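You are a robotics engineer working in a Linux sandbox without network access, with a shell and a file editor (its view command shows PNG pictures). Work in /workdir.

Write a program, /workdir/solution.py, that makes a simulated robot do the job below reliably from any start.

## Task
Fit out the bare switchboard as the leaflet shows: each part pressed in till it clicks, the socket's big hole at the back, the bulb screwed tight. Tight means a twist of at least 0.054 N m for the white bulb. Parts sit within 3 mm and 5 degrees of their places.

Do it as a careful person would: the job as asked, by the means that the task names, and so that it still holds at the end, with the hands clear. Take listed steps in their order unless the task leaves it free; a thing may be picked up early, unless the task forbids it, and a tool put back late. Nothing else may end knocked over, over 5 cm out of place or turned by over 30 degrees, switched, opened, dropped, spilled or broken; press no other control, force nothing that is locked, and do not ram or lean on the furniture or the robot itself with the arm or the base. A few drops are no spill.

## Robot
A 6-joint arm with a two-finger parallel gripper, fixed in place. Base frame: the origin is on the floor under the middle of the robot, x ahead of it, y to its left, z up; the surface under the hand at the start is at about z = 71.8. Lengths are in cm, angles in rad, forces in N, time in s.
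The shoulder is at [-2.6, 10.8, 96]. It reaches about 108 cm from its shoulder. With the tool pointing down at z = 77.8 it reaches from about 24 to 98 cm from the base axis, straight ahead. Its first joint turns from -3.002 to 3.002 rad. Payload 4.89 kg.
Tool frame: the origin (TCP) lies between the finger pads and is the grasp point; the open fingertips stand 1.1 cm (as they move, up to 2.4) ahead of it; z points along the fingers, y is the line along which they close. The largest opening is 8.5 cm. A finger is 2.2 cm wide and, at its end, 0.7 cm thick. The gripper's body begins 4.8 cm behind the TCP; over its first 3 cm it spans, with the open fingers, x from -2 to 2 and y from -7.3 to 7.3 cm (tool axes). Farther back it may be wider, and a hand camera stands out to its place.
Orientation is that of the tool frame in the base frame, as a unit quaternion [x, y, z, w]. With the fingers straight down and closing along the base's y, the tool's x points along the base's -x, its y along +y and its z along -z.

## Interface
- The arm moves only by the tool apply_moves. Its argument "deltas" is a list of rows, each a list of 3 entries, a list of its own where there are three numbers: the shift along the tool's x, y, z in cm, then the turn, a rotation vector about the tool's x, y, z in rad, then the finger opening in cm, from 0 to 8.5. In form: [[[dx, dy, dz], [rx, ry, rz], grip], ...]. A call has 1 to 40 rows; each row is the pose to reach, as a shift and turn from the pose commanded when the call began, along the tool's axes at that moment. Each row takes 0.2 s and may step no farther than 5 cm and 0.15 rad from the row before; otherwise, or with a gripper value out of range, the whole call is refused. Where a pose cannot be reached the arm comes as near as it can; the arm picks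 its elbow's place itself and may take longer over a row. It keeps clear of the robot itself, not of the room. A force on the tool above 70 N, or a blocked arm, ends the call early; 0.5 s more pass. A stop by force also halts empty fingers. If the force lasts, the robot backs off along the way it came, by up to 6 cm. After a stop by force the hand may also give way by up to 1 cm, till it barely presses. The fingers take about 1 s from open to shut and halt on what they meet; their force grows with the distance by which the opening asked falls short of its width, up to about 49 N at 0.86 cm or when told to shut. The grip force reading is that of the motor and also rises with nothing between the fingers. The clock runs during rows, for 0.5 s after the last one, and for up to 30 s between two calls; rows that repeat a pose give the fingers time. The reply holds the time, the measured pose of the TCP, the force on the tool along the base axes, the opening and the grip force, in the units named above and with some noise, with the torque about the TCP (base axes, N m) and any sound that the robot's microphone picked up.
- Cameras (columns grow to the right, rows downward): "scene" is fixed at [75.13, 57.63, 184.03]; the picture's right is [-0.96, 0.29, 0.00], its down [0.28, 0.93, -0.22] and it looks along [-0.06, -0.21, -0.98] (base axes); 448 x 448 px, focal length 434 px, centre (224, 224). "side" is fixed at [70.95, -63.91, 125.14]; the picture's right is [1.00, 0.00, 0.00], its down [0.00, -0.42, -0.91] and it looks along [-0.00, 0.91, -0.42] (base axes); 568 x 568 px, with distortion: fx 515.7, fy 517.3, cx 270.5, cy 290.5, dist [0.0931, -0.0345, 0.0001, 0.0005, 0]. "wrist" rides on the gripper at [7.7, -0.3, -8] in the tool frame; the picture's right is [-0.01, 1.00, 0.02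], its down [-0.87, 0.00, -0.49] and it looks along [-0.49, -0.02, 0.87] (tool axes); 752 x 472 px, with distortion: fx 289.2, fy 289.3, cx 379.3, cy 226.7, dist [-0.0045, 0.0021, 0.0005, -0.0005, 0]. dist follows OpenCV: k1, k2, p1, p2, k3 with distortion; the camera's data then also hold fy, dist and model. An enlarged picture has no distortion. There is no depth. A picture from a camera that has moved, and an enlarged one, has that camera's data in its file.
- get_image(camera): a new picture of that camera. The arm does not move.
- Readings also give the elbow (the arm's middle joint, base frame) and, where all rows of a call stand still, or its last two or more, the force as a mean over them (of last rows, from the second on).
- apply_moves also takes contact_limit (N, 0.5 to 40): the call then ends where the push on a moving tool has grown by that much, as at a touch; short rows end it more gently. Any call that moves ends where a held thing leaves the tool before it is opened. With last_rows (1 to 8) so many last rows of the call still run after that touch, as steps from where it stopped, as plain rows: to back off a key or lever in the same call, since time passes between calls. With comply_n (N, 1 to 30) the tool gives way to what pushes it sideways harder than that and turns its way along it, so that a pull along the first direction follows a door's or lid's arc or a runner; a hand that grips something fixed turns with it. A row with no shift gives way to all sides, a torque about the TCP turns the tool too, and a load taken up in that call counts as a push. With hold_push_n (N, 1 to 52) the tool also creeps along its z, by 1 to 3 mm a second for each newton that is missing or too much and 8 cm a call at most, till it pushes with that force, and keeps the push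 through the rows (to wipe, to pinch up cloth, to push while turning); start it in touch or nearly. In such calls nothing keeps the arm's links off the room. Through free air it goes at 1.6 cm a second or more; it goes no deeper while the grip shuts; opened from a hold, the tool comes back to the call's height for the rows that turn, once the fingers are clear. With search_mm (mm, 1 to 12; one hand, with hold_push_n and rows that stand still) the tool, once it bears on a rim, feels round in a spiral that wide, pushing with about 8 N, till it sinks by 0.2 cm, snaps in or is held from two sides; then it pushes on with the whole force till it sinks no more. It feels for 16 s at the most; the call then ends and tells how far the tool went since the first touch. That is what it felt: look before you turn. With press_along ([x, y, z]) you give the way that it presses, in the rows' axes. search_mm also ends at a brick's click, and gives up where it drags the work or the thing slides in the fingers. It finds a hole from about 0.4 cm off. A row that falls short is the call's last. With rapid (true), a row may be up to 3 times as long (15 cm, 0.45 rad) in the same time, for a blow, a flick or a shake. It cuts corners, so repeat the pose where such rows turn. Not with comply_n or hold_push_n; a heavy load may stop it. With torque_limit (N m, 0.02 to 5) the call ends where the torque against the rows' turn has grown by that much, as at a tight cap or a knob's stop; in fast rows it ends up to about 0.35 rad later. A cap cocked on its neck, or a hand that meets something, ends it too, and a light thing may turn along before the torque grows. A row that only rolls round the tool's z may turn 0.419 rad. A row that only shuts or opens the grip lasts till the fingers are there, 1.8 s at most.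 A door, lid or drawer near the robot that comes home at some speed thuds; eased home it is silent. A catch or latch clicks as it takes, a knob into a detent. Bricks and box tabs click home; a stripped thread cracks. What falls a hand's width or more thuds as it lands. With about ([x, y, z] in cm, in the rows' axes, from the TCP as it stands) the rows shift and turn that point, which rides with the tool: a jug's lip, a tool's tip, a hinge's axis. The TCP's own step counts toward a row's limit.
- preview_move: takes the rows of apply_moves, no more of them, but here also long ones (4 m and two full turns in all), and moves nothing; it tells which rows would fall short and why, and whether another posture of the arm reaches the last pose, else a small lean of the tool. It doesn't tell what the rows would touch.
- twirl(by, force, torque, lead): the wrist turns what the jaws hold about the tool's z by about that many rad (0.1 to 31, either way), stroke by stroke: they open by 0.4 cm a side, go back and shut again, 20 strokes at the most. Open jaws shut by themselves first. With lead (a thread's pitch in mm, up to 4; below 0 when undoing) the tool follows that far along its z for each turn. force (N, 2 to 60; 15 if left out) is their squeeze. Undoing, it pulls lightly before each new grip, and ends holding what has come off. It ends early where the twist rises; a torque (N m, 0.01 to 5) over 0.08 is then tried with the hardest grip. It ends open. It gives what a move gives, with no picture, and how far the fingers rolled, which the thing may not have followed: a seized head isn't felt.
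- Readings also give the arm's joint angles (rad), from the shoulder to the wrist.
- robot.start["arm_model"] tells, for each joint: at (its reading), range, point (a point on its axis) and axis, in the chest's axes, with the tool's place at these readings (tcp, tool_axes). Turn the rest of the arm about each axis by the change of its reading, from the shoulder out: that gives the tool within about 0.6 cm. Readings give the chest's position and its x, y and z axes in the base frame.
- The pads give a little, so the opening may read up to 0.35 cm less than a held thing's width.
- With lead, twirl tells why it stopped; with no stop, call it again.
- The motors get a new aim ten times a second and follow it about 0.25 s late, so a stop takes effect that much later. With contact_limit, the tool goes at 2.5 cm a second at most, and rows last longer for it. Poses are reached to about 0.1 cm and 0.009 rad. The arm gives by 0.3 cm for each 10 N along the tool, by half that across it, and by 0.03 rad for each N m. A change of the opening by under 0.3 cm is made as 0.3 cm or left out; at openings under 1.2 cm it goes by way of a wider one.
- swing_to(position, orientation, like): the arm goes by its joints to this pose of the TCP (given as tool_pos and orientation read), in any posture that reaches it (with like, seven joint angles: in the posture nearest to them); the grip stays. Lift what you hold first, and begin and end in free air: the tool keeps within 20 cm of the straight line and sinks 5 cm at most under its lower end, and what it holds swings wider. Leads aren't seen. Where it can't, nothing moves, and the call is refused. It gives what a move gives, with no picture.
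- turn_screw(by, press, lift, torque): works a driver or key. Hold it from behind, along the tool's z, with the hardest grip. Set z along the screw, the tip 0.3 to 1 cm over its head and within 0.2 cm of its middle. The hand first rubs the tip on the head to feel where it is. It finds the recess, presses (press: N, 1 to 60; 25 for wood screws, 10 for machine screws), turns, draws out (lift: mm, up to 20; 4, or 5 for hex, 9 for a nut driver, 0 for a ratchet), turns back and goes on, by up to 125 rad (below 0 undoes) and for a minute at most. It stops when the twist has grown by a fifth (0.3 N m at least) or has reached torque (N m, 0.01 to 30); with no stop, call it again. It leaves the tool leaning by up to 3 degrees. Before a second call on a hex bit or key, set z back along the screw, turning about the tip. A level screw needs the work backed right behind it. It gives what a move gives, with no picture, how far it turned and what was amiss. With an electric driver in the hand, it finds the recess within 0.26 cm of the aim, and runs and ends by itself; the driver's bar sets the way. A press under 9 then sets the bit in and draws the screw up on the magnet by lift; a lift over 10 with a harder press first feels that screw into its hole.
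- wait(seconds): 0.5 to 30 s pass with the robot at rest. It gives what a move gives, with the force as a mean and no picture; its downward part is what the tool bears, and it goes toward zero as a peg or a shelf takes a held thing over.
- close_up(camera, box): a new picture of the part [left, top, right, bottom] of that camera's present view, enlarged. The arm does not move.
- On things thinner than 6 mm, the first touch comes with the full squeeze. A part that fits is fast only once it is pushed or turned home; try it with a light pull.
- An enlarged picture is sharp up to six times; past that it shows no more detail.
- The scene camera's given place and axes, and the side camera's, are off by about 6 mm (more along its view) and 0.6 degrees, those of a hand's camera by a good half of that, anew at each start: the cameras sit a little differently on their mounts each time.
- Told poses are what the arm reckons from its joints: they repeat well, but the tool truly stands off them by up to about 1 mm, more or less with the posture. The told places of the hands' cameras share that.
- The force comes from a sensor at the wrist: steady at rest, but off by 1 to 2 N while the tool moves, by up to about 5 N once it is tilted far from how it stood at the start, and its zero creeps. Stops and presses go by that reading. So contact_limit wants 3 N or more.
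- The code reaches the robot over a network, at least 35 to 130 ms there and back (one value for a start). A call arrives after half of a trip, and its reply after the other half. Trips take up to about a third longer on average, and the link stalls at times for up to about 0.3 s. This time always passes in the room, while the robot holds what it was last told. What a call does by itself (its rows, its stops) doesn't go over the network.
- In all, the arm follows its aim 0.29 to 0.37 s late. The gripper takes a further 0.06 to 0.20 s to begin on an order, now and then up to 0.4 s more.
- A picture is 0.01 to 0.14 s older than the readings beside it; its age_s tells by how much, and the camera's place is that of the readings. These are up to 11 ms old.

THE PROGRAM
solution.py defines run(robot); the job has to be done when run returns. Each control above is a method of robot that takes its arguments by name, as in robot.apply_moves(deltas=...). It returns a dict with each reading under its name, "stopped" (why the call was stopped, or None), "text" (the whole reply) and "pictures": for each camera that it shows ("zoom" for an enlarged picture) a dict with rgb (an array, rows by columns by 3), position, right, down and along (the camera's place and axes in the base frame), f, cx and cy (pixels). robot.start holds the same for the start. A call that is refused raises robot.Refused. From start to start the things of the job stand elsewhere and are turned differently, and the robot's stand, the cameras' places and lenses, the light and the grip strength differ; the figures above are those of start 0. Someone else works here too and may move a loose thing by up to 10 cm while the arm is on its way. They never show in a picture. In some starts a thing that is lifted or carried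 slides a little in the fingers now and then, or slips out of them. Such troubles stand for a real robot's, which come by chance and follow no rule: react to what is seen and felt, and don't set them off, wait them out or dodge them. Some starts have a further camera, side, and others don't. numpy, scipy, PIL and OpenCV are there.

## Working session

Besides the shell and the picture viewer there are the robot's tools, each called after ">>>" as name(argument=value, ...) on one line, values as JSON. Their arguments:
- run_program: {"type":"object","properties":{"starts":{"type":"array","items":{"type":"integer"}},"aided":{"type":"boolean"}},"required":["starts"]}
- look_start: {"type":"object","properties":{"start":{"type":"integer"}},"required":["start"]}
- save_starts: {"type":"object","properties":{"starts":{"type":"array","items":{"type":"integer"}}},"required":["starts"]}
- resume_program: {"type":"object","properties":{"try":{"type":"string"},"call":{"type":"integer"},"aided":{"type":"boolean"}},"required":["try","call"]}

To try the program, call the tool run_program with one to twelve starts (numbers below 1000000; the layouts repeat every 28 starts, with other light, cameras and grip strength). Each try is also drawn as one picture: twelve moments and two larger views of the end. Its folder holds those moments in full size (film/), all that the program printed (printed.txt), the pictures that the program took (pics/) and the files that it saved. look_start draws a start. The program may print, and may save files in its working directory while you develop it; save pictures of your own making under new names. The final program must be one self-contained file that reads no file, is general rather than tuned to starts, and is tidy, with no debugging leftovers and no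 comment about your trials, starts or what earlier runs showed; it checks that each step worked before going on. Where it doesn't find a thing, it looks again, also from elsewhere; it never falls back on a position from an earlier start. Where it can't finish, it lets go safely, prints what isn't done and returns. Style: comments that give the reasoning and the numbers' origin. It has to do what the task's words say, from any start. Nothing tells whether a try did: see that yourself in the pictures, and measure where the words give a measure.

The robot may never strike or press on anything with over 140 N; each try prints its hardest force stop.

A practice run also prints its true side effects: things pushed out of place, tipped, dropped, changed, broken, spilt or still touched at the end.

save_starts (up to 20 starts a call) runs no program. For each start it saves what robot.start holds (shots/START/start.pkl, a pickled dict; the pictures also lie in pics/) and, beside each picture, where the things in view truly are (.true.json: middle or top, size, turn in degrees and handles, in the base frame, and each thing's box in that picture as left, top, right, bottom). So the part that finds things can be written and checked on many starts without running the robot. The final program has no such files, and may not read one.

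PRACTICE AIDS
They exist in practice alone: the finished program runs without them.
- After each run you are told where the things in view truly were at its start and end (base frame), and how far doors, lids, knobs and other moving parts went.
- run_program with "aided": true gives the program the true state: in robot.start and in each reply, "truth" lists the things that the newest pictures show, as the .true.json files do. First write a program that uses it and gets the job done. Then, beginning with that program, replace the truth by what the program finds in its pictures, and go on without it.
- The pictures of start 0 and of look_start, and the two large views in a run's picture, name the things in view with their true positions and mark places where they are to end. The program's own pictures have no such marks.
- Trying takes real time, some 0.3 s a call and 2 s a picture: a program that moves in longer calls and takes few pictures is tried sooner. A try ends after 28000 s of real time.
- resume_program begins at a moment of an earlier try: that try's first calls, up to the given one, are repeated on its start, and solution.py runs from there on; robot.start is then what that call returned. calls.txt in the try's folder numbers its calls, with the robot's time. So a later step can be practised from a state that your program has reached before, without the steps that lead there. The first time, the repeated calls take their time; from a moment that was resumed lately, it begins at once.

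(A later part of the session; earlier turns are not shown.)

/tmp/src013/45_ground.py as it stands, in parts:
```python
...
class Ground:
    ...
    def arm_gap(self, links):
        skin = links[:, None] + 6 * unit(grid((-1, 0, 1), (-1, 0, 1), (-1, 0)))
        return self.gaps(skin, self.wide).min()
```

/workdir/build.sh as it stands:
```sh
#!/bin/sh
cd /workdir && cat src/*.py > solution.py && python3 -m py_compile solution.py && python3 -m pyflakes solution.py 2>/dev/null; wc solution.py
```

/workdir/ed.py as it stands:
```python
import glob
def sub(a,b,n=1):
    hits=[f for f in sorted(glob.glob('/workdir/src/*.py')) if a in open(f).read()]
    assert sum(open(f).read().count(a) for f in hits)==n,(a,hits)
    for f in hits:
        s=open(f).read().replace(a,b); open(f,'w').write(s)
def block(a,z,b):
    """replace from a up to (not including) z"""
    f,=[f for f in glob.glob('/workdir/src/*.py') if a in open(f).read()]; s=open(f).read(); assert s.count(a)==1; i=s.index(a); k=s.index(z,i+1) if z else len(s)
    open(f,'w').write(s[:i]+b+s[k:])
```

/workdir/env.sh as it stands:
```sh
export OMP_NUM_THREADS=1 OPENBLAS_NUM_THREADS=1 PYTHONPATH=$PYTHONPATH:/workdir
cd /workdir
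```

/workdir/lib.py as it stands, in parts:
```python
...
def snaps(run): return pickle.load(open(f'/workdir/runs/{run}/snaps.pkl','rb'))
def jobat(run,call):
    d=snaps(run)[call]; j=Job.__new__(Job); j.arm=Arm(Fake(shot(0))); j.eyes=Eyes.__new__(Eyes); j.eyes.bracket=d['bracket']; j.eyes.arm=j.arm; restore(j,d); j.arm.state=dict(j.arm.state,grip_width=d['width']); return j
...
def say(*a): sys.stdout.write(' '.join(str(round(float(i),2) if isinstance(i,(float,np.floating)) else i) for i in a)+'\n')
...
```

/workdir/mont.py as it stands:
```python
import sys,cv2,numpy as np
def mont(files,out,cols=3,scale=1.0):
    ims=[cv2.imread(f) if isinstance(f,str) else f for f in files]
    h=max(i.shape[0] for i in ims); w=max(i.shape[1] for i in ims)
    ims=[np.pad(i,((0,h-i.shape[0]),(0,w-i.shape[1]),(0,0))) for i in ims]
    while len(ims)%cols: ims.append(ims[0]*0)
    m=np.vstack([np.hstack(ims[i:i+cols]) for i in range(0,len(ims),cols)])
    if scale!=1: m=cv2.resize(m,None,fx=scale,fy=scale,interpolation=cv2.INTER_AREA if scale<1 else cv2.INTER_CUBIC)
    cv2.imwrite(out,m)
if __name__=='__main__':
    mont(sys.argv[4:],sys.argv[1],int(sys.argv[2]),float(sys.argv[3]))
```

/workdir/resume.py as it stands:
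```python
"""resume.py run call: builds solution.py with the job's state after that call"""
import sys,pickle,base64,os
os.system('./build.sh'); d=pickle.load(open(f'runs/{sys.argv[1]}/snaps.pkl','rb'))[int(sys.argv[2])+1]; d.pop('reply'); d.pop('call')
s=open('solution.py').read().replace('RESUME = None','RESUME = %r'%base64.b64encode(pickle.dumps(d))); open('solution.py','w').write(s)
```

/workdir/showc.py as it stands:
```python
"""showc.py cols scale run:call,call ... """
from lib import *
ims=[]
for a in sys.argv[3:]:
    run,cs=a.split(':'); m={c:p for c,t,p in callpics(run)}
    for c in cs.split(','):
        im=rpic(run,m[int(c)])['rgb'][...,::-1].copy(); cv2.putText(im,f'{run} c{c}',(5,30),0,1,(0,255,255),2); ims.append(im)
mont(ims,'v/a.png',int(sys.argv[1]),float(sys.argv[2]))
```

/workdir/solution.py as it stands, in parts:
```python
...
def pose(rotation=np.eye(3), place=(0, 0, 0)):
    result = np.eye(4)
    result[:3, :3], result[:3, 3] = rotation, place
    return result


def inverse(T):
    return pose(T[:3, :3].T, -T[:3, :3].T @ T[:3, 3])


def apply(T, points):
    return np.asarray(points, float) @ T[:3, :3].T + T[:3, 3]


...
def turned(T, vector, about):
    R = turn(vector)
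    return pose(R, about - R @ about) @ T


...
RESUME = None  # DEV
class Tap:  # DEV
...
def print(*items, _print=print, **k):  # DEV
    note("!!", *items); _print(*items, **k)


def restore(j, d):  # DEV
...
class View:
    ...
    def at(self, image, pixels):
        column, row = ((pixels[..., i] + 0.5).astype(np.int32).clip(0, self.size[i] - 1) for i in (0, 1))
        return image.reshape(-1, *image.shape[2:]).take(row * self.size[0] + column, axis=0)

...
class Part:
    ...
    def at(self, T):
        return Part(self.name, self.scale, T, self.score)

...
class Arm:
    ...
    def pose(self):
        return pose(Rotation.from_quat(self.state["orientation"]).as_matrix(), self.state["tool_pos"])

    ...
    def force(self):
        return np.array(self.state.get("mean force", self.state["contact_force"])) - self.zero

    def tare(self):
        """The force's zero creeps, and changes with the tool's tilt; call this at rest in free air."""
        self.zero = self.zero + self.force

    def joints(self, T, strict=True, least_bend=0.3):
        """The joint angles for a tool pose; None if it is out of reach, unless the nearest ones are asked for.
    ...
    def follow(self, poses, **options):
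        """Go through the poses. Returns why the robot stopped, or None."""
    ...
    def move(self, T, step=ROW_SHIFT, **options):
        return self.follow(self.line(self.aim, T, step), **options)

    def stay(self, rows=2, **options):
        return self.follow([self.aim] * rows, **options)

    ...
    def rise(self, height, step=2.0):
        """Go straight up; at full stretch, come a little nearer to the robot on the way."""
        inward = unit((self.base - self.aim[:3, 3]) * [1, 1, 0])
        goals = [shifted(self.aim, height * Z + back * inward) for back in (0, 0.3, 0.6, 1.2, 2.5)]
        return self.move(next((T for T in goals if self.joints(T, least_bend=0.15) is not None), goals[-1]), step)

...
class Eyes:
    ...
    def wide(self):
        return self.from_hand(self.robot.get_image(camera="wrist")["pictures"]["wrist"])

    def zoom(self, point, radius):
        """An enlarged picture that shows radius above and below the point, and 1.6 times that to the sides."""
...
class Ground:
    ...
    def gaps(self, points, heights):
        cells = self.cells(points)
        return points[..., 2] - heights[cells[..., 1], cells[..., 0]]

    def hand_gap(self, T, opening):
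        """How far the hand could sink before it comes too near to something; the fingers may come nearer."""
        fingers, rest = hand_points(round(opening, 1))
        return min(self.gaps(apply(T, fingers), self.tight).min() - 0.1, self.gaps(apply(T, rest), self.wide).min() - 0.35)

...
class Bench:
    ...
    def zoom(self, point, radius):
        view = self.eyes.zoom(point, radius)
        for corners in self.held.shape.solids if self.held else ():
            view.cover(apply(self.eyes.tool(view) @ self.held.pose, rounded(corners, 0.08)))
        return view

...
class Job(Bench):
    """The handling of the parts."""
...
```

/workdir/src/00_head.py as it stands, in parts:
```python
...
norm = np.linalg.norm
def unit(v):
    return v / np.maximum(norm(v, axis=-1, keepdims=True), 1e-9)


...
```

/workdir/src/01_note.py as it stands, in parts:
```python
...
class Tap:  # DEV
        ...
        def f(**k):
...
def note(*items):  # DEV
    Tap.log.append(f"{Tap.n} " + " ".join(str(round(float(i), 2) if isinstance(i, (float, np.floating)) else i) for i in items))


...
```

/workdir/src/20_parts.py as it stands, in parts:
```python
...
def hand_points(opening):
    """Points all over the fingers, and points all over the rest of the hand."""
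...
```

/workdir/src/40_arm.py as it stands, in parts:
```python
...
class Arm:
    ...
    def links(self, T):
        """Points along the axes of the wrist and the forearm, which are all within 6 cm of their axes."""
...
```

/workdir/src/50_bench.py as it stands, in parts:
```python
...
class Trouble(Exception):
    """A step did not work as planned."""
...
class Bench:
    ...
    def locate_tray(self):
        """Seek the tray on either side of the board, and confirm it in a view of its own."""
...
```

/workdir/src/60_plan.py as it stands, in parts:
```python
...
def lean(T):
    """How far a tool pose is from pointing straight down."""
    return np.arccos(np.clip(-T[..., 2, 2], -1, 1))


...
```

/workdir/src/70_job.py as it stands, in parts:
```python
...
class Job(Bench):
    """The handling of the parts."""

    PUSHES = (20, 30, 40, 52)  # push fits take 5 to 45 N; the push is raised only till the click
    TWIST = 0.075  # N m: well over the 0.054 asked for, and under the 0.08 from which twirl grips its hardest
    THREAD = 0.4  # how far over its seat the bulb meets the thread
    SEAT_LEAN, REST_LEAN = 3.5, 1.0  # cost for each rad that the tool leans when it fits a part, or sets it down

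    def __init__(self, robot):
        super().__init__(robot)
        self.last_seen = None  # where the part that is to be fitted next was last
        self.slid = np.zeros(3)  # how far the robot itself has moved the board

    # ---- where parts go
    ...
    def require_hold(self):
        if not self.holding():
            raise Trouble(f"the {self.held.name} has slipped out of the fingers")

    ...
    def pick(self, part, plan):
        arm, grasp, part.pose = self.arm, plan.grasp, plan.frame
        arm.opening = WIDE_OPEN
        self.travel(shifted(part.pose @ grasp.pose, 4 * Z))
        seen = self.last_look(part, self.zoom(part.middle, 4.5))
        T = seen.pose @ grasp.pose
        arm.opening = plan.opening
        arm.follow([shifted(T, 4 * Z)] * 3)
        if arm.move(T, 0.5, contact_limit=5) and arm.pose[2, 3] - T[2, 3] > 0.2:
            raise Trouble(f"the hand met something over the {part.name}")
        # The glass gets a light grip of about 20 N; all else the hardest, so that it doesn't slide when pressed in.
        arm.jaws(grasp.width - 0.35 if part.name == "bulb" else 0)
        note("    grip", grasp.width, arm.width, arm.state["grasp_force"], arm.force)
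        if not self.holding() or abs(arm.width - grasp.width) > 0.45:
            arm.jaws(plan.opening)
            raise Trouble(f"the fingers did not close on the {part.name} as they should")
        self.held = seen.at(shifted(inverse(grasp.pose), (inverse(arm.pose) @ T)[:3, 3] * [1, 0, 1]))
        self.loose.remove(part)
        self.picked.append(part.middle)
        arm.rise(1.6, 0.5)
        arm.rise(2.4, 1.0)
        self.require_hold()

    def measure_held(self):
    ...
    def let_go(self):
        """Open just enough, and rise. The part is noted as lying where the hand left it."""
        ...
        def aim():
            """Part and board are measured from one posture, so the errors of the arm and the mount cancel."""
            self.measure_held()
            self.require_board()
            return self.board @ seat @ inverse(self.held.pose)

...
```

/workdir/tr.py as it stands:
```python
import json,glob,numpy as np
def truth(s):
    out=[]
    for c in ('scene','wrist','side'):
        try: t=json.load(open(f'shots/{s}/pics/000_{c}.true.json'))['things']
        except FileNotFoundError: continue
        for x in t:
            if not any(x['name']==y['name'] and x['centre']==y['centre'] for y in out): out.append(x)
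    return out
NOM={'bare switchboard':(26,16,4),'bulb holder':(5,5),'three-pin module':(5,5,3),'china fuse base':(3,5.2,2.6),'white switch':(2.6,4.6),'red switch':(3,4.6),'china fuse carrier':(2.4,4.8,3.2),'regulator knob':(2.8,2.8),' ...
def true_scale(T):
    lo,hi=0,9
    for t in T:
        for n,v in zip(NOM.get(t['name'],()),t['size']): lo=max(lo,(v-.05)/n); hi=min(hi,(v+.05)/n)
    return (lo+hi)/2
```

View /workdir/v/a.png

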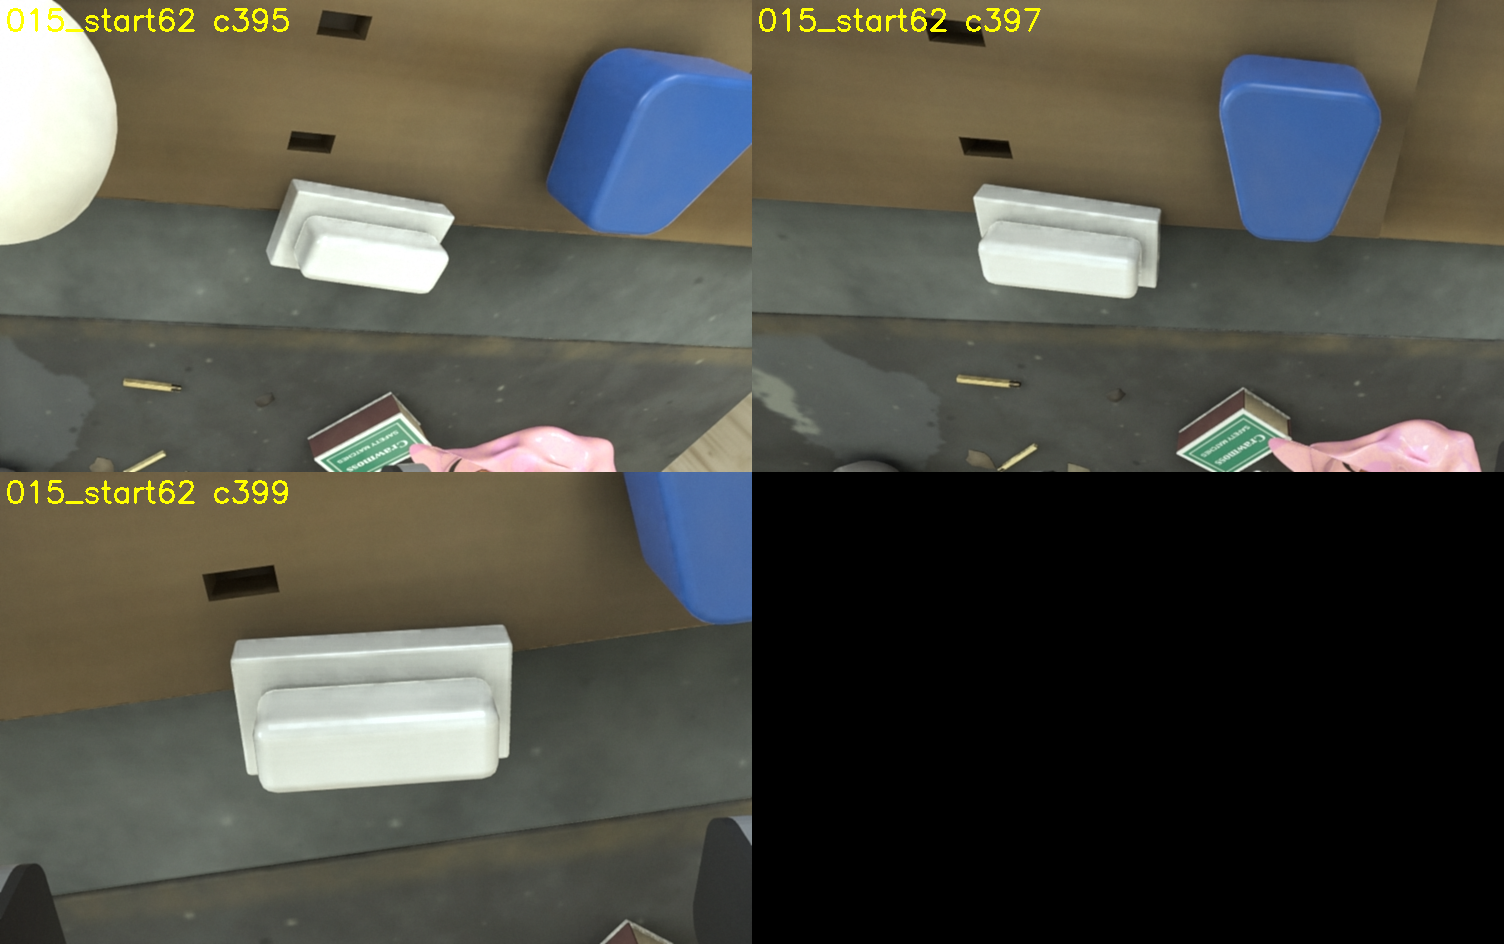

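```bash
cd /workdir; . ./env.sh; cat > exp/pry.py <<'EOF'


def run(robot):
    j = Job(Tap(robot)); Tap.job = j
    restore(j, pickle.loads(base64.b64decode(RESUME)))
    arm = j.arm; arm.opening = 0.0
    arm.stay(3); arm.tare()
    T = arm.aim
    part = j.held.at(T @ j.held.pose)
    def F(tag): print(tag, arm.force, np.array(arm.state["ft_torque"]), arm.width, (arm.pose - arm.aim)[:3, 3], arm.state["stopped"])
    arm.rise(0.7, 0.5); F("moving"); arm.stay(3); F("lift")
    arm.move(T, 0.3); arm.stay(2); F("down")
    way = max((s * part.pose[:3, i] for s in (1, -1) for i in (0, 1)), key=lambda w: w @ (j.tray[:3, 3] - part.middle))
    ground = j.ground()
    corners = apply(part.pose, part.shape.corners)
    print(ground.gaps(corners[:8], ground.exact), apply(inverse(j.tray), corners[:8]), way)
    feet = corners[ground.gaps(corners, ground.exact) < 0.25]
    pivot = feet[(feet @ way).argmax()]
    print(apply(inverse(j.tray), pivot))
    for angle in np.arange(0.1, 0.81, 0.1):
        A = turned(T, np.cross(Z, way) * angle, pivot)
        print("gap", ground.hand_gap(A, arm.width), arm.joints(A))
        arm.follow([turned(T, np.cross(Z, way) * (angle - 0.05), pivot), A, A, A]); F(f"tilt {angle:.1f}")
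        if round(angle * 10) % 2 == 0:
            j.eyes.zoom(part.middle, 6)
            arm.rise(0.7, 0.5); arm.stay(3); F("  lift")
            if arm.force[2] > -1.8:
                break
            arm.move(A, 0.3)
    arm.rise(1.5, 0.5); arm.stay(3); F("end")
    j.eyes.wide()
EOF
python resume.py 015_start62 402; cat exp/pry.py >> solution.py; tail -3 solution.py
```

```text
  2121  14094 113844 solution.py
            arm.move(A, 0.3)
    arm.rise(1.5, 0.5); arm.stay(3); F("end")
    j.eyes.wide()
```

>>> resume_program(try="015_start62", call=402)

```text
start 62: the program ran to its end; ended at 735 s after 32 calls; force stops 0; side effects: sb carrier is still touched; picture: runs/016_start62/film.png
truly, at the start (base frame, cm): bare switchboard middle [77.5, 44.0, 74.4], turned -45.0 degrees; bulb holder middle [47.0, 58.0, 75.3], turned -146.0 degrees; three-pin module middle [48.9, 80.9, 74.7], turned 36.0 degrees; china fuse base middle [50.8, 67.7, 74.5], turned -134.0 degrees; pilot lamp middle [36.0, 65.6, 74.2], turned -93.0 degrees; white switch middle [35.8, 69.7, 74.7], turned -122.0 degrees; white switch middle [56.1, 50.1, 74.7], turned -122.0 degrees; fan regulator middle [42.9, 75.8, 74.9], turned -29.0 degrees; red switch middle [56.1, 61.8, 74.7], turned 56.0 degrees; china fuse carrier middle [62.0, 72.8, 74.8], turned 40.0 degrees; regulator knob middle [40.8, 63.7, 74.1], turned -113.0 degrees; blue adaptor middle [54.6, 74.6, 75.0], turned -45.0 degrees; white bulb middle [66.4, 62.7, 77.0], turned 12.0 degrees
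truly, at the end (base frame, cm): bare switchboard middle [77.5, 44.0, 74.4], turned -45.0 degrees; bulb holder middle [73.7, 53.2, 77.3], turned -116.0 degrees; three-pin module middle [86.6, 40.1, 76.7], turned -45.0 degrees; china fuse base middle [78.6, 48.2, 76.4], turned 135.0 degrees; pilot lamp middle [82.1, 44.6, 76.6], turned 116.0 degrees; white switch middle [70.5, 45.0, 76.6], turned 135.0 degrees; white switch middle [66.8, 48.7, 76.6], turned -45.0 degrees; fan regulator middle [75.6, 39.8, 76.8], turned 45.0 degrees; red switch middle [80.9, 34.5, 76.6], turned 135.0 degrees; china fuse carrier middle [61.5, 72.3, 77.5], turned 40.0 degrees; regulator knob middle [40.6, 63.5, 74.1], turned -114.0 degrees; blue adaptor middle [54.4, 74.1, 75.0], turned -45.0 degrees; white bulb middle [66.2, 62.2, 77.0], turned 12.0 degrees; fittings board middle [52.0, 65.7, 73.2], turned -45.0 degrees; dry peel flake middle [69.3, 79.9, 72.3], turned 10.0 degrees; spent match middle [72.5, 75.6, 72.3], turned 128.0 degrees
moving [ 1.16  1.19 -4.32] [ 0.09  0.01 -0.04] 4.32 [ 0.    0.03 -0.2 ] None
lift [ 0.99  1.22 -4.3 ] [ 0.04 -0.01 -0.04] 4.32 [-0.02  0.03 -0.16] None
down [-0.54 -0.13  0.37] [ 0.   -0.04  0.01] 4.32 [-0.02  0.01  0.01] None
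[0.12 2.03 2.05 0.14 0.93 2.85 2.87 0.95] [[ 4.65 10.07  2.02]
 [ 4.88 12.65  2.03]
 [-0.3  13.1   2.05]
 [-0.53 10.52  2.04]
 [ 4.65 10.06  2.83]
 [ 4.88 12.64  2.85]
 [-0.3  13.1   2.87]
 [-0.52 10.51  2.85]] [-0.76 -0.64 -0.01]
[ 4.65 10.07  2.02]
gap 0.9006480002345626 [0.77 1.22 0.   0.62 1.94 1.57 0.07]
tilt 0.1 [-0.35  1.77  0.24] [-0.02  0.05 -0.12] 4.32 [ 0.   -0.   -0.07] None
gap 0.8708749391184597 [0.77 1.15 0.   0.8  2.15 1.58 0.07]
tilt 0.2 [ 0.48  1.59 -1.88] [ 0.06  0.21 -0.25] 4.32 [-0.03 -0.02 -0.1 ] None
  lift [-0.09  1.19 -4.17] [ 0.02  0.1  -0.11] 4.32 [ 0.01  0.05 -0.16] None
gap 0.8325948393617267 [0.77 1.1  0.   0.94 2.35 1.59 0.07]
tilt 0.3 [ 1.22  1.68 -1.74] [ 0.    0.25 -0.16] 4.32 [-0.03 -0.01 -0.07] None
gap 0.7861901707365974 [0.78 1.07 0.   1.06 2.53 1.6  0.07]
tilt 0.4 [ 1.21  2.65 -0.72] [-0.16  0.41 -0.22] 4.32 [ 0.01  0.01 -0.05] None
  lift [ 0.58  1.21 -3.83] [ 0.07  0.32 -0.06] 4.32 [-0.04  0.03  0.03] None
gap 0.6641393530413296 [0.78 1.06 0.   1.15 2.71 1.6  0.07]
tilt 0.5 [ 3.11  1.76 -0.12] [-0.21  0.54  0.  ] 4.32 [-0.02 -0.02  0.07] None
gap 0.37673295104999627 [0.78 1.05 0.   1.22 2.88 1.61 0.07]
tilt 0.6 [2.31 1.81 0.39] [0.04 1.04 0.02] 4.32 [ 0.   -0.04  0.06] None
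  lift [ 1.48  1.05 -2.41] [0.19 0.75 0.08] 4.32 [-0.02  0.03  0.08] None
gap 0.05419730040787274 [0.78 1.07 0.   1.28 3.05 1.62 0.06]
tilt 0.7 [ 1.89  1.16 -0.46] [0.01 0.69 0.1 ] 4.32 [-0.02  0.02  0.01] None
gap -0.3002450331756762 [0.79 1.09 0.   1.32 3.21 1.63 0.06]
tilt 0.8 [3.03 1.71 0.83] [-0.12  0.34  0.03] 4.32 [-0.03  0.01  0.09] None
  lift [2.04 1.78 0.44] [-0.1   0.33  0.02] 4.32 [0.01 0.   0.02] None
end [1.96 1.84 0.64] [-0.13  0.36  0.02] 4.32 [-0.  0. -0.] None
```

```bash
cd /workdir; . ./env.sh; ls runs/016_start62/pics | tail -12; python mont.py v/a.png 2 0.8 $(ls runs/016_start62/pics/*.png | tail -5)
```

```text
451_wrist.json
451_wrist.png
459_zoom.json
459_zoom.png
465_zoom.json
465_zoom.png
471_zoom.json
471_zoom.png
478_zoom.json
478_zoom.png
483_wrist.json
483_wrist.png
```

View /workdir/v/a.png

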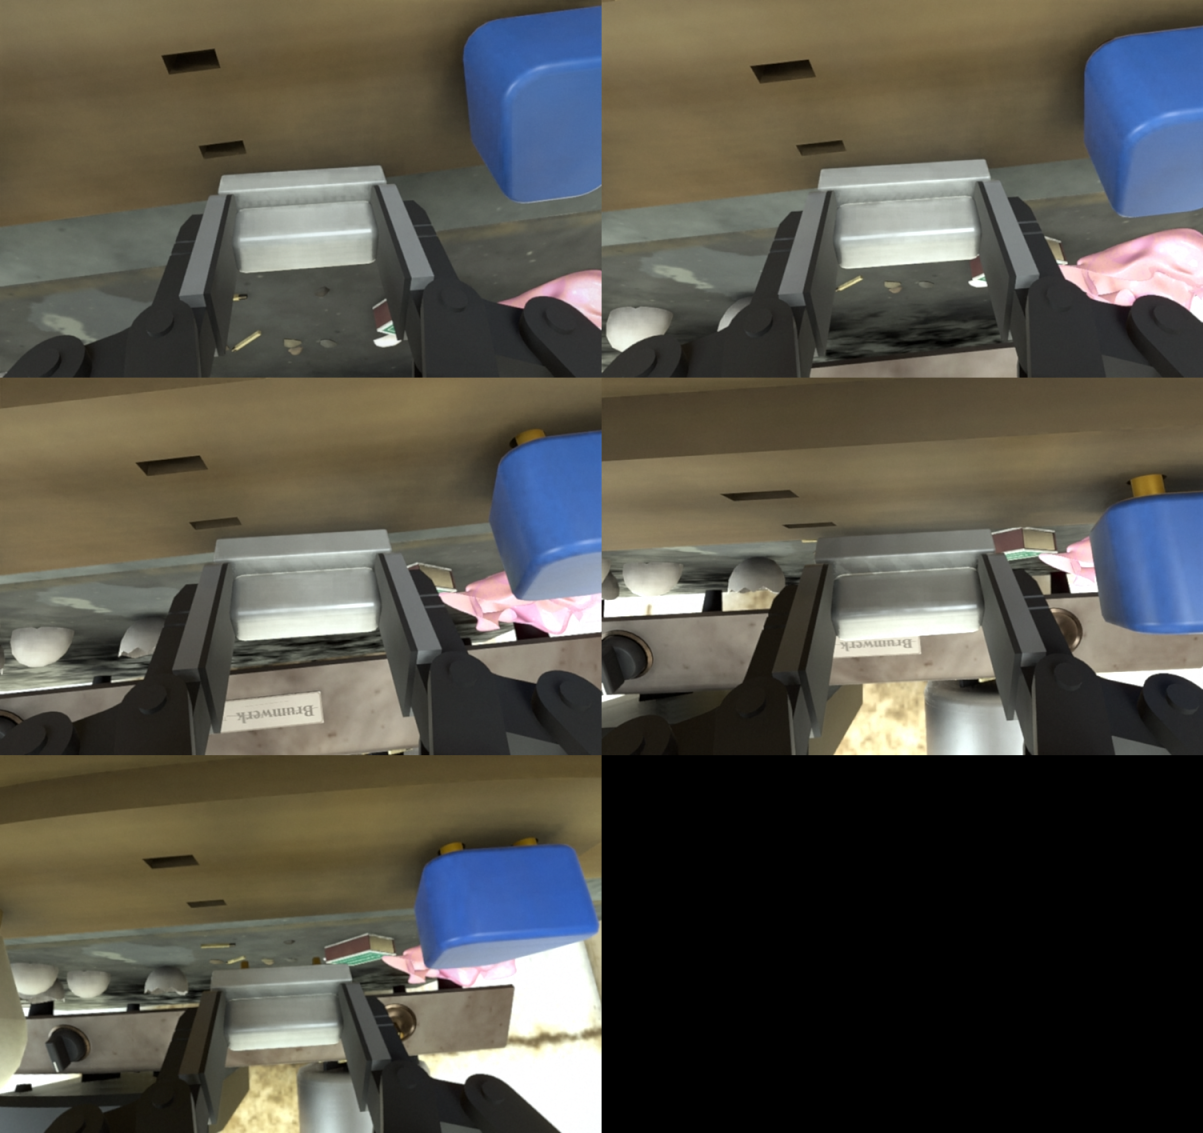

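```bash
cd /workdir; . ./env.sh; cat > exp/g.py <<'EOF'
from lib import *
j=jobat('015_start62',403); S=snaps('015_start62'); j.arm.state=S[402]['reply']; T=j.arm.pose; g=j.ground()
part=j.held.at(T@j.held.pose); way=-part.pose[:3,0]*np.sign(part.pose[:3,0]@(part.middle-j.tray[:3,3])); c=apply(part.pose,part.shape.corners); f=c[g.gaps(c,g.exact)<.25]; p=f[(f@way).argmax()]
for a in (.6,.7,.8,.85,.9,.95,1.0):
    A=turned(T,np.cross(Z,way)*a,p); pts=np.vstack(hand_points(4.3))
    say(a,*[x for h in (g.tight,g.wide) for gp in [g.gaps(apply(A,pts),h)] for x in (gp.min(),pts[gp.argmin()])], g.arm_gap(j.arm.links(A)))
say(j.scale,jobat('014_start6',100).scale)
EOF
python exp/g.py; cat src/34_spot.py
```

```text
0.6 0.76 [ 1.1  -2.9   2.21] 0.72 [ 1.45  3.95 -1.49] 12.4
0.7 0.53 [ 1.95  4.42 -2.09] 0.39 [ 1.45  3.95 -1.49] 10.94
0.8 0.1 [ 1.95  4.42 -2.09] 0.04 [ 1.45  3.95 -1.49] 8.41
0.85 -0.13 [ 1.95  4.42 -2.09] -0.15 [ 1.45  3.95 -1.49] 7.09
0.9 -0.37 [ 1.95  4.42 -2.09] -0.37 [ 1.95  4.42 -2.09] 5.75
0.95 -0.61 [ 1.95  4.42 -2.09] -0.61 [ 1.95  4.42 -2.09] 4.38
1.0 -1.11 [10.2 -2.1 -7.4] -1.11 [10.2 -2.1 -7.4] 3.0
1.08 1.08
# ------------------------------------------------------------------ telling the parts


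@functools.lru_cache(None)
def part_shape(name, scale, spacing=0.3):
    return Shape(KINDS[name]["solids"], KINDS[name]["marks"], scale, spacing)


class Part:
    def __init__(self, name, scale, T, score=0.0):
        self.name, self.scale, self.pose, self.score = name, scale, T, score
        self.kind, self.shape = KINDS[name], part_shape(name, scale)

    @property
    def middle(self):
        return apply(self.pose, self.shape.middle)

    def at(self, T):
        return Part(self.name, self.scale, T, self.score)

    def distance(self, points):
        return self.shape.distance(apply(inverse(self.pose), np.atleast_2d(points)))

    def likeness(self, views, others=()):
        """From 0 to 1, how well the views show the part just so, by its outlines and by its colours."""
        shape, edges, colours = self.shape, np.zeros(2), np.zeros(2)
        for view in views:
            tolerance = max(0.07, 1.4 / view.density(self.middle))
            seen = Edges(shape, self.pose, view, 2.5 * tolerance, others)
            # Edges within one colour, and those of dark plastic in its own shadow, often don't show.
            weight = seen.length * np.where(seen.bounds, 1, 0.2) * np.where(seen.colour == "dark", 0.4, 1)
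            edges += seen.support(tolerance) @ weight, weight.sum()
            index = shape.patches_seen(apply(inverse(self.pose), view.eye))
            points = apply(self.pose, shape.patch[index])
            pixels = view.project(points)
            shown = view.shows(pixels) & ~hidden(points, view.eye, others)
            near = pixels[:, None] + circle(2, 0, n=4)[:, :2]  # colours mix at borders
            right = view.at(view.colours, near).any(1)[np.arange(len(index)), shape.patch_hue[index]]
            colours += (right & shown).sum(), shown.sum()
        self.dev = (edges[0] / max(edges[1], 1e-6), colours[0] / max(colours[1], 1))  # DEV
        return edges[0] / max(edges[1], 1.2 * shape.radius * len(views)) * min(1, 1.04 * colours[0] / max(colours[1], 1)) ** 1.5

    def refit(self, views, reaches, others=(), **options):
        part = self.at(fit_pose(self.shape, self.pose, views, reaches, others, **options))
        part.score = part.likeness(views, others)
        return part


def ranked(parts):
    return sorted(parts, key=lambda part: -part.score)


def obstacles(parts):
    return [(part.shape, part.pose) for part in parts]


class Spotter:
    """Finds the parts in a pair of views. support is the Ground that they may lie on, sockets are the places
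    where they may stand sunk into it, and others are the (shape, pose) of what may hide them."""

    # Colour, size in cm and least strength of the blobs; a red switch is to be told before its white rim.
    BLOBS = (("red", 0.8, 0.2), ("orange", 0.7, 0.15), ("blue", 1, 0.3), ("bright", 1.1, 0.22), ("dark", 0.9, 0.14))

    def __init__(self, views, support, sockets, others, scale):
        self.views, self.support, self.sockets, self.others, self.scale = views, support, sockets, others, scale

    def shows(self, point, margin):
        return all(view.shows(view.project(point + circle(margin, 0, n=8))).all() for view in self.views)

    def blobs(self, middle, radius, cell=0.25):
        """(colour, place) of each blob of a part's size that both views show within radius of middle."""
        steps = np.arange(-radius - 3, radius + 3, cell)
        places = np.dstack([*np.meshgrid(steps, steps), np.zeros((len(steps),) * 2)]) + middle
        places[..., 2] = self.support.level(places) + 1.8

        def smooth(layers, spread):
            return cv2.GaussianBlur(np.mean(layers, 0, dtype=np.float32), (0, 0), spread / cell)

        hues = np.array([view.at(view.colours, view.project(places)) for view in self.views])
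        shade = [-2 * np.log(view.at(view.tone(), view.project(places)).max(2)) for view in self.views]
        shade = np.maximum(shade, min(np.percentile(shade, 25), -np.log(90)))  # white parts count as no brighter than wood
        for colour, spread, least in self.BLOBS:
            if colour == "dark":  # the knob is only a little darker than the counter round it
                strength = smooth(shade, spread) - smooth(shade, 2.5)
            else:
                strength = smooth(hues[..., HUES.index(colour)], spread)
            peaks = (strength == cv2.dilate(strength, np.ones((11, 11)))) & (strength > least)
            for place in places[peaks][np.argsort(-strength[peaks])]:
                if norm((place - middle)[:2]) < radius and self.shows(place, 1.8):
                    yield colour, place

    def possible(self, part):
        """1 for a part that rests on its support; less if it floats or is sunk into it."""
        corners = apply(part.pose, part.shape.corners)
        levels = self.support.level(corners[:, None] + circle(0.35, 0, n=4))
        sunk, floating = (levels.min(1) - corners[:, 2]).max(), (corners[:, 2] - levels.max(1)).min()
        foot = part.kind["depth"] * self.scale * (tilt(part.pose) < 0.7)  # it may be in a hole, or hang over an edge
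        plugged = foot and norm((self.sockets - part.pose[:3, 3])[:, :2], axis=1).min() < 0.8 + 4 * tilt(part.pose)
        return (np.interp(sunk, (0.3, 0.7), (1, 1 if plugged else 0.85)) * np.interp(sunk - foot, (0.3, 0.7), (1, 0.7))
                * np.interp(floating, (0.3, 0.8), (1, 0.85)))

    def refine(self, guesses, reaches=(0.5, 0.35, 0.25, 0.15, 0.1)):
        parts = [guess.refit(self.views, reaches, self.others) for guess in ranked(guesses)[:8]]
        for part in parts[:]:
            if 0.005 < tilt(part.pose) < 0.3 and part.score > 0.45:  # most parts stand quite straight
                straight = turned(part.pose, turn_vector(turn_onto(part.pose[:3, 2], Z)), part.middle)
                parts.append(part.at(straight).refit(self.views, (0.25, 0.15, 0.1), self.others, slack=UPRIGHT))
        for part in parts:
            part.score *= self.possible(part) * (1 if tilt(part.pose) < 0.005 else 0.95)
        return parts

    def place(self, name, turns, middle, reach=1.8):
        """The two likeliest of these orientations, each at its best place near middle and on any level there."""
        shape = part_shape(name, self.scale, 0.55)
        levels = list(np.unique(self.support.level(middle + grid((-2, 0, 2), (-2, 0, 2), [0])).round(1)))[:4]
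        if norm((self.sockets - middle)[:, :2], axis=1).min() < 3:
            levels.append(levels[-1] - KINDS[name]["depth"] * self.scale)
        shifts = grid(*[np.arange(-reach, reach + 0.01, 0.3)] * 2, np.subtract(levels, levels[0]))
        found = []
        for R in turns:
            T = pose(R, np.r_[(middle - R @ shape.middle)[:2], levels[0] - (shape.corners @ R[2]).min()])
            score = np.mean([self.rough_likeness(shape, T, shifts, view) for view in self.views], 0)
            found.append(Part(name, self.scale, shifted(T, shifts[score.argmax()]), score.max()))
        return ranked(found)[:2]

    @staticmethod
    def rough_likeness(shape, T, shifts, view):
        eye, centre = apply(inverse(T), view.eye), apply(T, shape.middle)
        moved = (view.project(centre + shifts) - view.project(centre))[:, None]
        index, bounds = shape.edges_seen(eye)
        index = index[bounds]
        pixels = view.project(apply(T, shape.point[index]))
        ways = view.project(apply(T, shape.point[index] + shape.tangent[index] * shape.length[index, None])) - pixels
        weight = norm(ways, axis=1) / max(1, norm(ways, axis=1).sum())
        lines = view.at(view.lines(0.17 * view.density(centre)), pixels + moved)
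        index = shape.patches_seen(eye)
        hues = view.at(view.colours, view.project(apply(T, shape.patch[index])) + moved)
        return (lines.reshape(len(shifts), -1) @ (doubled(ways) * weight[:, None]).ravel()
                + 0.7 * hues[:, np.arange(len(index)), shape.patch_hue[index]].sum(1) / max(1, len(index)))

    def lying(self, name, up, middle):
        folds = KINDS[name]["folds"] if abs(up[2]) == 1 else 1
        yaws = np.arange(0, 2 * np.pi / folds - 0.01, np.radians(12)) if folds else [0]
        return self.place(name, [turn(Z * yaw) @ turn_onto(unit(up), Z) for yaw in yaws], middle)

    def identify(self, names, middle, lost):
        """The part that best explains a blob. The usual ways of lying are tried first, then leaning and tumbled ones,
        and for a lost part every way."""
        fits = ranked(self.refine([guess for name in names for up in KINDS[name]["rests"] for guess in self.lying(name, up, middle)]))
        if fits[0].score < SURE:
            leans = [turn(lean * way) for lean in (0.25, 0.5) for way in circle(1, 0, n=8)]
            fits = ranked(fits + self.refine([guess for fit in fits[:4] for guess in self.place(
                fit.name, [R @ fit.pose[:3, :3] for R in leans], fit.middle, 0.9)]))
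        if fits[0].score < SURE:
            fits = ranked(fits + self.refine([guess for name in names for up in TUMBLED[KINDS[name]["folds"]]
                                              for guess in self.lying(name, up, middle)]))
        if fits[0].score < SURE and lost in names:
            ups = ([np.sin(a) * X + np.cos(a) * Z for a in np.radians(range(15, 180, 15))] if KINDS[lost]["folds"] == 0
                   else rounded(np.zeros((1, 3)), 1))
            fits = ranked(fits + self.refine([guess for up in ups for guess in self.lying(lost, up, middle)]))
        best = fits[0]
        twins = [best.at(best.pose @ pose(turn(Z * angle))) for angle in np.radians(best.kind.get("twins", ()))]
        return ranked([best] + self.refine(twins))[0]

    def parts(self, names, middle, radius, expected, known=(), lost=None):
        """The parts of these names within radius of middle, and the places of bright things that are none.
        Expected parts are only checked, known ones left alone.
        A lost part may show any of its sides, so it is sought in blobs of all colours."""
        found = [part for guess in expected for part in ranked(self.refine([guess], (0.3, 0.15, 0.1)))[:1] if part.score > SURE]
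        self.others, strange = self.others + obstacles(found), []
        for colour, place in self.blobs(middle, radius):
            likely = [name for name in names if colour in KINDS[name]["blob"] or name == lost]
            if any(part.distance(place + np.outer((-2.2, -1, 0, 1, 3), Z)).min() < 0.3 for part in [*found, *known]):
                continue
            part = self.identify(likely, place, lost) if likely else None
            if part and part.score > LIKELY and not any(other.distance(part.middle) < 0 for other in found):
                found.append(part)
                self.others += obstacles([part])
            elif colour != "dark":
                strange.append(place)
        return found, [place for place in strange if all(part.distance(place) > 1 for part in [*found, *known])]
```

```bash
cd /workdir; . ./env.sh; python - <<'EOF'
from ed import *
sub('''        arm.rise(1.6, 0.5)
        arm.rise(2.4, 1.0)
        self.require_hold()
''','''        start = arm.aim
        arm.rise(1.6, 0.5)
        if self.laden(start):
            arm.move(start, 0.3)
            return self.pry()
        arm.rise(2.4, 1.0)
        self.require_hold()

    def laden(self, tared):
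        """Whether more than a part hangs on the hand. The sensor errs along the way that the tool's z has swung
        since the pose at which it was tared, so only the force across that way counts."""
        swing = self.arm.aim[:3, 2] - tared[:3, 2]
        up = Z if norm(swing) < 0.1 else unit(Z - unit(swing) * unit(swing)[2])
        if self.arm.force @ up < 1 - self.HEAVY:
            self.arm.stay(3)  # in motion, the reading is off by 1 to 2 N
        note("    weight", self.arm.force @ up)
        return self.arm.force @ up < -self.HEAVY

    def pry(self):
        """Lever a part out that is wedged in the tray. Tipped over its edge toward the tray's middle,
        it presses the tray on the table instead of lifting it."""
        arm, start, ground = self.arm, self.arm.aim, self.ground()
        part = self.held.at(start @ self.held.pose)
        ways = [unit(side * axis * [1, 1, 0]) for axis in part.pose[:3, :3].T for side in (1, -1) if abs(axis[2]) < 0.7]
        way = max(ways, key=lambda way: way @ (self.tray[:3, 3] - part.middle))
        corners, hand = apply(part.pose, part.shape.corners), np.vstack(hand_points(round(arm.width, 1)))
        gaps = ground.gaps(corners, ground.exact)
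        pivot = max(corners[gaps < max(0, gaps.min()) + 0.35], key=lambda corner: corner @ way)
        arc = [turned(start, np.cross(Z, way) * angle, pivot) for angle in np.linspace(0, 0.85, 18)]  # 1 cm of pin is out by then
        clear = itertools.takewhile(lambda T: arm.joints(T) is not None and ground.gaps(apply(T, hand), ground.tight).min() > -0.3, arc)
        arm.follow(list(clear), contact_limit=15)
        note("    pried", lean(arm.pose), arm.force)
        tipped = arm.aim
        arm.rise(0.7, 0.5)
        if self.laden(start):
            arm.move(tipped, 0.3)
            self.let_go()
            raise Trouble(f"the {part.name} is stuck")
        arm.rise(5, 1.0)
        self.locate_tray()
        self.require_hold()
''')
sub('''    THREAD = 0.4  # how far''','''    HEAVY = 2.7  # N: no part weighs over 1.5, while raising the tray's edge takes 4
    THREAD = 0.4  # how far''')
EOF
grep -n -B12 -A14 "not home yet" runs/015_start72/log.txt; grep -n "board" runs/015_start74/log.txt | head -12
```

```text
25-74     last look 0.92 [-0.02  0.03 -0.  ]
26-77     grip 2.87 2.88 57.0 [-0.54 -0.26  1.48]
27-80     held 0.83 0.83 [-0.03  0.    0.  ] [0. 0. 0.]
28-83     held 0.94 0.94 [-0.    0.    0.01] [ 0. -0. -0.]
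29-84     board 0.99 [0.05 0.07 0.01]
30-87     touch 0.97 [-0.02  0.02] 0.03
31-88     push 20 0.46 [-2.75 -1.36 13.52] None
32-89     stop: stopped in row 3: the force on the tool passed its limit at 70 N (the readings are from after the stop); the c
33-89     heard: snap 167.7
34-89     push 30 0.02 [-6.07 -4.4  31.72] stopped in row 3: the force on the tool passed its limit at 70 N (the readings are from after the stop); the commanded pose is now the measured one
35-104     board 0.88 [-0.03  0.03  0.  ]
36-104     seated 0.91 [-0.01 -0.    0.28] [0. 0. 0.]
37:104 !! Trying again: the bulb holder is not home yet.
38-108     board 0.87 [-0.08  0.01 -0.  ]
39-112     seen [('bulb holder', 0.86, 0)] 11
40-115     board 0.94 [0.07 0.03 0.  ]
41-115     last look 0.94 [0.02 0.03 0.01]
42-118     push 20 0.03 [-2.93 -1.96 14.5 ] None
43-119     push 30 0.02 [-4.84 -3.57 29.1 ] None
44-120     push 40 0.02 [-7.26 -3.62 39.58] None
45-121     push 52 0.01 [-4.56 -2.65 50.83] None
46-125     pressed 1.76 1.73
47-133     board 0.85 [-0.01 -0.01  0.  ]
48-133     seated 0.89 [-0.01  0.    0.05] [0. 0. 0.]
49-133 == socket 225.5 49.41
50-137     seen [('white switch', 0.9, 0), ('socket', 0.89, 14)] 9
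51-137     plan True 0.83 [14.08  0.  ] 4.63 5.83
2:7 board 0.94 [83.88 33.44 76.17] 1.0
5:27 board 0.97 [78.27 28.95 78.21] 0.94
23:84     board 0.87 [-0.02  0.01 -0.  ]
25:86     board 0.87 [ 0.02 -0.02 -0.  ]
33:105     board 0.96 [0.06 0.   0.  ]
39:120     board 0.78 [ 0.01 -0.02  0.  ]
48:137     board 0.97 [-0.13  0.01  0.  ]
54:152     board 0.7 [ 0.01 -0.03  0.  ]
63:167     board 0.93 [0.09 0.02 0.  ]
70:182     board 0.81 [-0.02 -0.01 -0.  ]
93:235     board 0.95 [-0.01  0.02  0.  ]
97:248     board 0.87 [-0.01 -0.02  0.  ]
```

```bash
cd /workdir; . ./env.sh; cat > exp/s.py <<'EOF'
from lib import *
import os
for d in sorted(glob.glob('runs/015_*')+glob.glob('runs/014_*')):
    z=[np.array(re.findall(r'\[(.*?)\]',l)[0].split(),float) for l in open(d+'/log.txt') if '  seated' in l]
    if z: say(os.path.basename(d),np.array(z)[:,2])
EOF
python exp/s.py; python showc.py 2 0.9 015_start72:102,104,131,133; sed -n 89,104p runs/015_start72/calls.txt | tr '\n' ';'
```

```text
014_start0 [ 0.02 -0.01  0.06  0.01  0.11  0.1   0.06  0.08  0.05  0.03  0.02  0.05]
014_start10 [0.03 0.06 0.05 0.03 0.11 0.06 0.06 0.07 0.11 0.03 0.03 0.07]
014_start11 [-0.   -0.    0.04  0.03  0.09  0.1   0.05  0.11  0.09  0.03  0.02  0.06]
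014_start12 [ 0.02  0.03  0.05  0.07  0.12  0.08  0.02  0.05  0.11 -0.03  0.04  0.06]
014_start2 [0.06 0.04 0.08 0.03 0.09 0.08 0.09 0.08 0.12 0.01 0.05 0.07]
014_start23 [-0.01  0.02 -0.    0.07  0.09  0.08  0.02  0.07  0.03  0.    0.01  0.07]
014_start26 [-0.04 -0.02 -0.01  0.07  0.09  0.08  0.09  0.01  0.08  0.01 -0.01  0.06]
014_start5 [-0.02 -0.06 -0.02 -0.02  0.08  0.05 -0.02  0.    0.08 -0.   -0.03  0.07]
014_start6 [0.06 0.04 0.08 0.09 0.11 0.09 0.09 0.09]
014_start7 [0.11 0.04 0.02 0.   0.16 0.06 0.   0.06 0.04 0.01 0.07 0.19]
014_start8 [ 0.03  0.07  0.01  0.1   0.06  0.05  0.04  0.08  0.06  0.03 -0.01  0.03]
014_start9 [ 0.06  0.07  0.02  0.    0.13  0.01  0.    0.02  0.08 -0.09  0.02  0.12]
015_start62 [0.05 0.08 0.06 0.05 0.12 0.14 0.09 0.09 0.09]
015_start63 [-0.    0.02  0.04  0.04  0.06  0.09  0.05  0.09  0.08 -0.04  0.03 -0.04]
015_start70 [ 0.01 -0.02  0.05 -0.    0.1   0.06  0.02  0.07  0.09 -0.05 -0.07 -0.01]
015_start71 [0.03 0.01 0.08 0.03 0.11 0.1  0.05 0.09 0.12 0.01 0.01 0.02]
015_start72 [ 0.28  0.05 -0.04  0.08  0.01  0.1   0.1   0.04  0.06  0.1   0.   -0.02  0.01]
015_start73 [ 0.13  0.07 -0.    0.08  0.04  0.03  0.04  0.03  0.   -0.01 -0.01  0.12]
015_start74 [0.08 0.12 0.03 0.09 0.14 0.11 0.05 0.12 0.12 0.02 0.04 0.03]
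015_start76 [-0.01 -0.01  0.02  0.02  0.1   0.07 -0.01  0.09  0.11  0.   -0.   -0.01]
015_start78 [ 0.02 -0.03  0.03  0.    0.07  0.04 -0.    0.05  0.04 -0.02 -0.   -0.04]
015_start81 [ 0.04  0.01  0.1   0.03  0.09  0.12  0.08  0.12  0.06  0.04  0.11 -0.01]
015_start83 [ 0.    0.02  0.07  0.09  0.06  0.06 -0.03  0.03  0.01 -0.02 -0.01 -0.02]
89 167.7 s apply_moves;90 169.1 s apply_moves;91 170.5 s apply_moves;92 171.8 s apply_moves;93 173.2 s apply_moves;94 174.6 s apply_moves;95 175.9 s apply_moves;96 177.3 s apply_moves;97 178.7 s apply_moves;98 180.9 s apply_moves;99 182.2 s apply_moves;100 183.4 s apply_moves;101 185.0 s apply_moves;102 185.1 s close_up;103 186.9 s apply_moves;104 187.0 s close_up;
```

View /workdir/v/a.png

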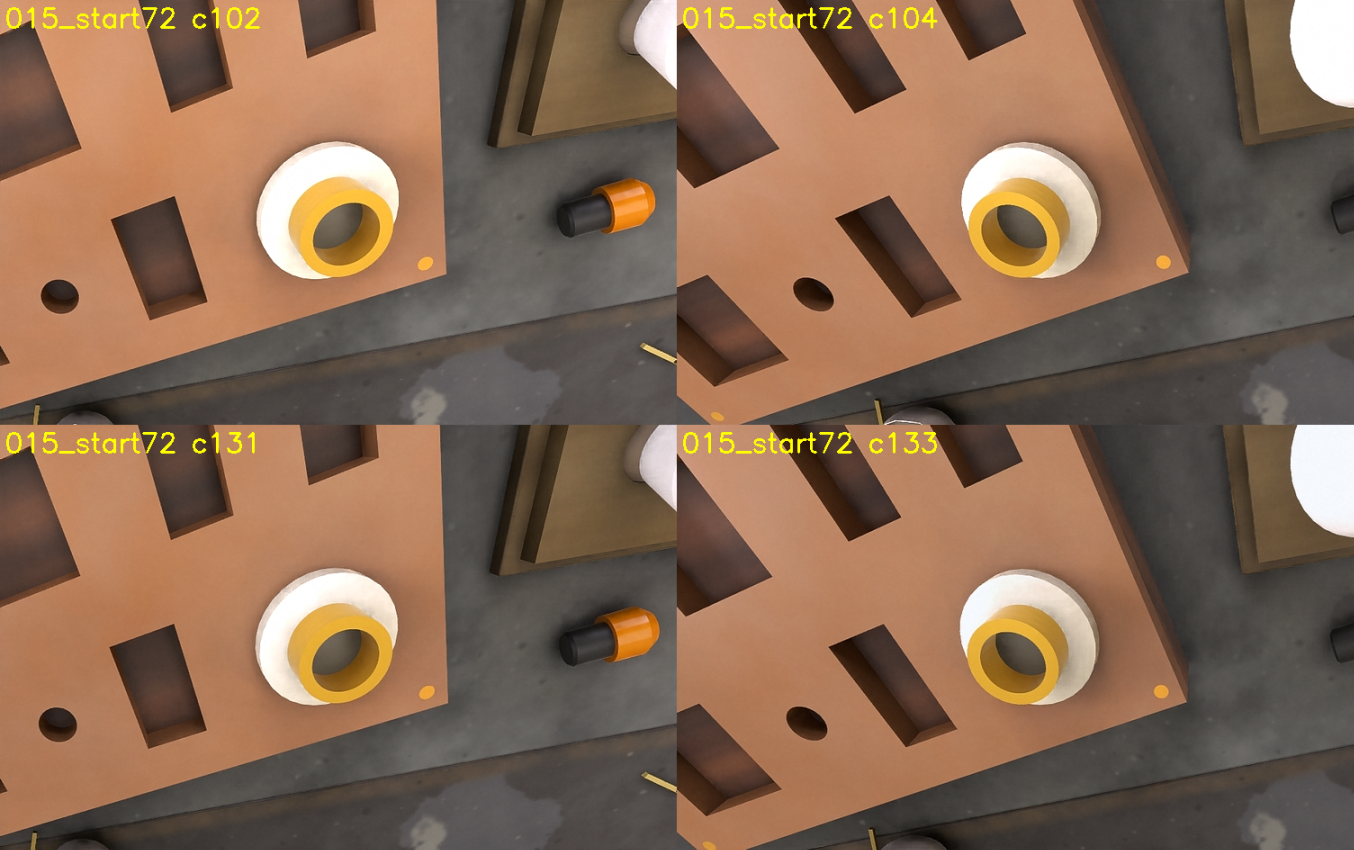

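```bash
cd /workdir; . ./env.sh; ./build.sh; python -c "import solution"; cat audit.py
```

```text
  2160  14376 116040 solution.py
import glob,re,sys,numpy as np
for r in sorted(glob.glob(f'/workdir/runs/{sys.argv[1]}_*'),key=lambda r:int(r.split('start')[1])):
    L=open(r+'/log.txt').read().splitlines(); parts=[]; other=[]
    for l in L:
        if ' == ' in l: parts.append(dict(n=' '.join(l.split()[2:-2]),snap=0,F=0,off=None,search=0,sc=0))
        if not parts: continue
        p=parts[-1]
        if 'heard' in l:
            p['snap']+='snap' in l
            if l.split()[2:-1]!=['snap']: other.append(l.split()[0]+':'+' '.join(l.split()[2:-1]))
        m=re.search(r'  push (\d+)',l)
        if m: p['F']=int(m.group(1))
        p['search']+=' search ' in l
        m=re.search(r'seated (\S+) \[(.*?)\] \[(.*?)\]',l)
        if m: p['off']=np.array(m.group(2).split(),float); p['sc']=float(m.group(1))
    tw=[re.search(r'(\S+) \[',l).group(1)+('T' if 'torque asked' in l else '?') for l in L if 'twirl' in l]
    offs=[p['off'] for p in parts if p['off'] is not None]
    print(r.split('/')[-1],'snaps',''.join(str(p['snap']) for p in parts),'F',max([0]+[p['F'] for p in parts]),'search',''.join(str(p['search']) for p in parts),'off',np.abs(offs).max(0) if offs else '','minsc',min([1]+[p['sc'] for p in parts]),'twirl',tw,other,'cpu',L[-1].split()[-1])
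```

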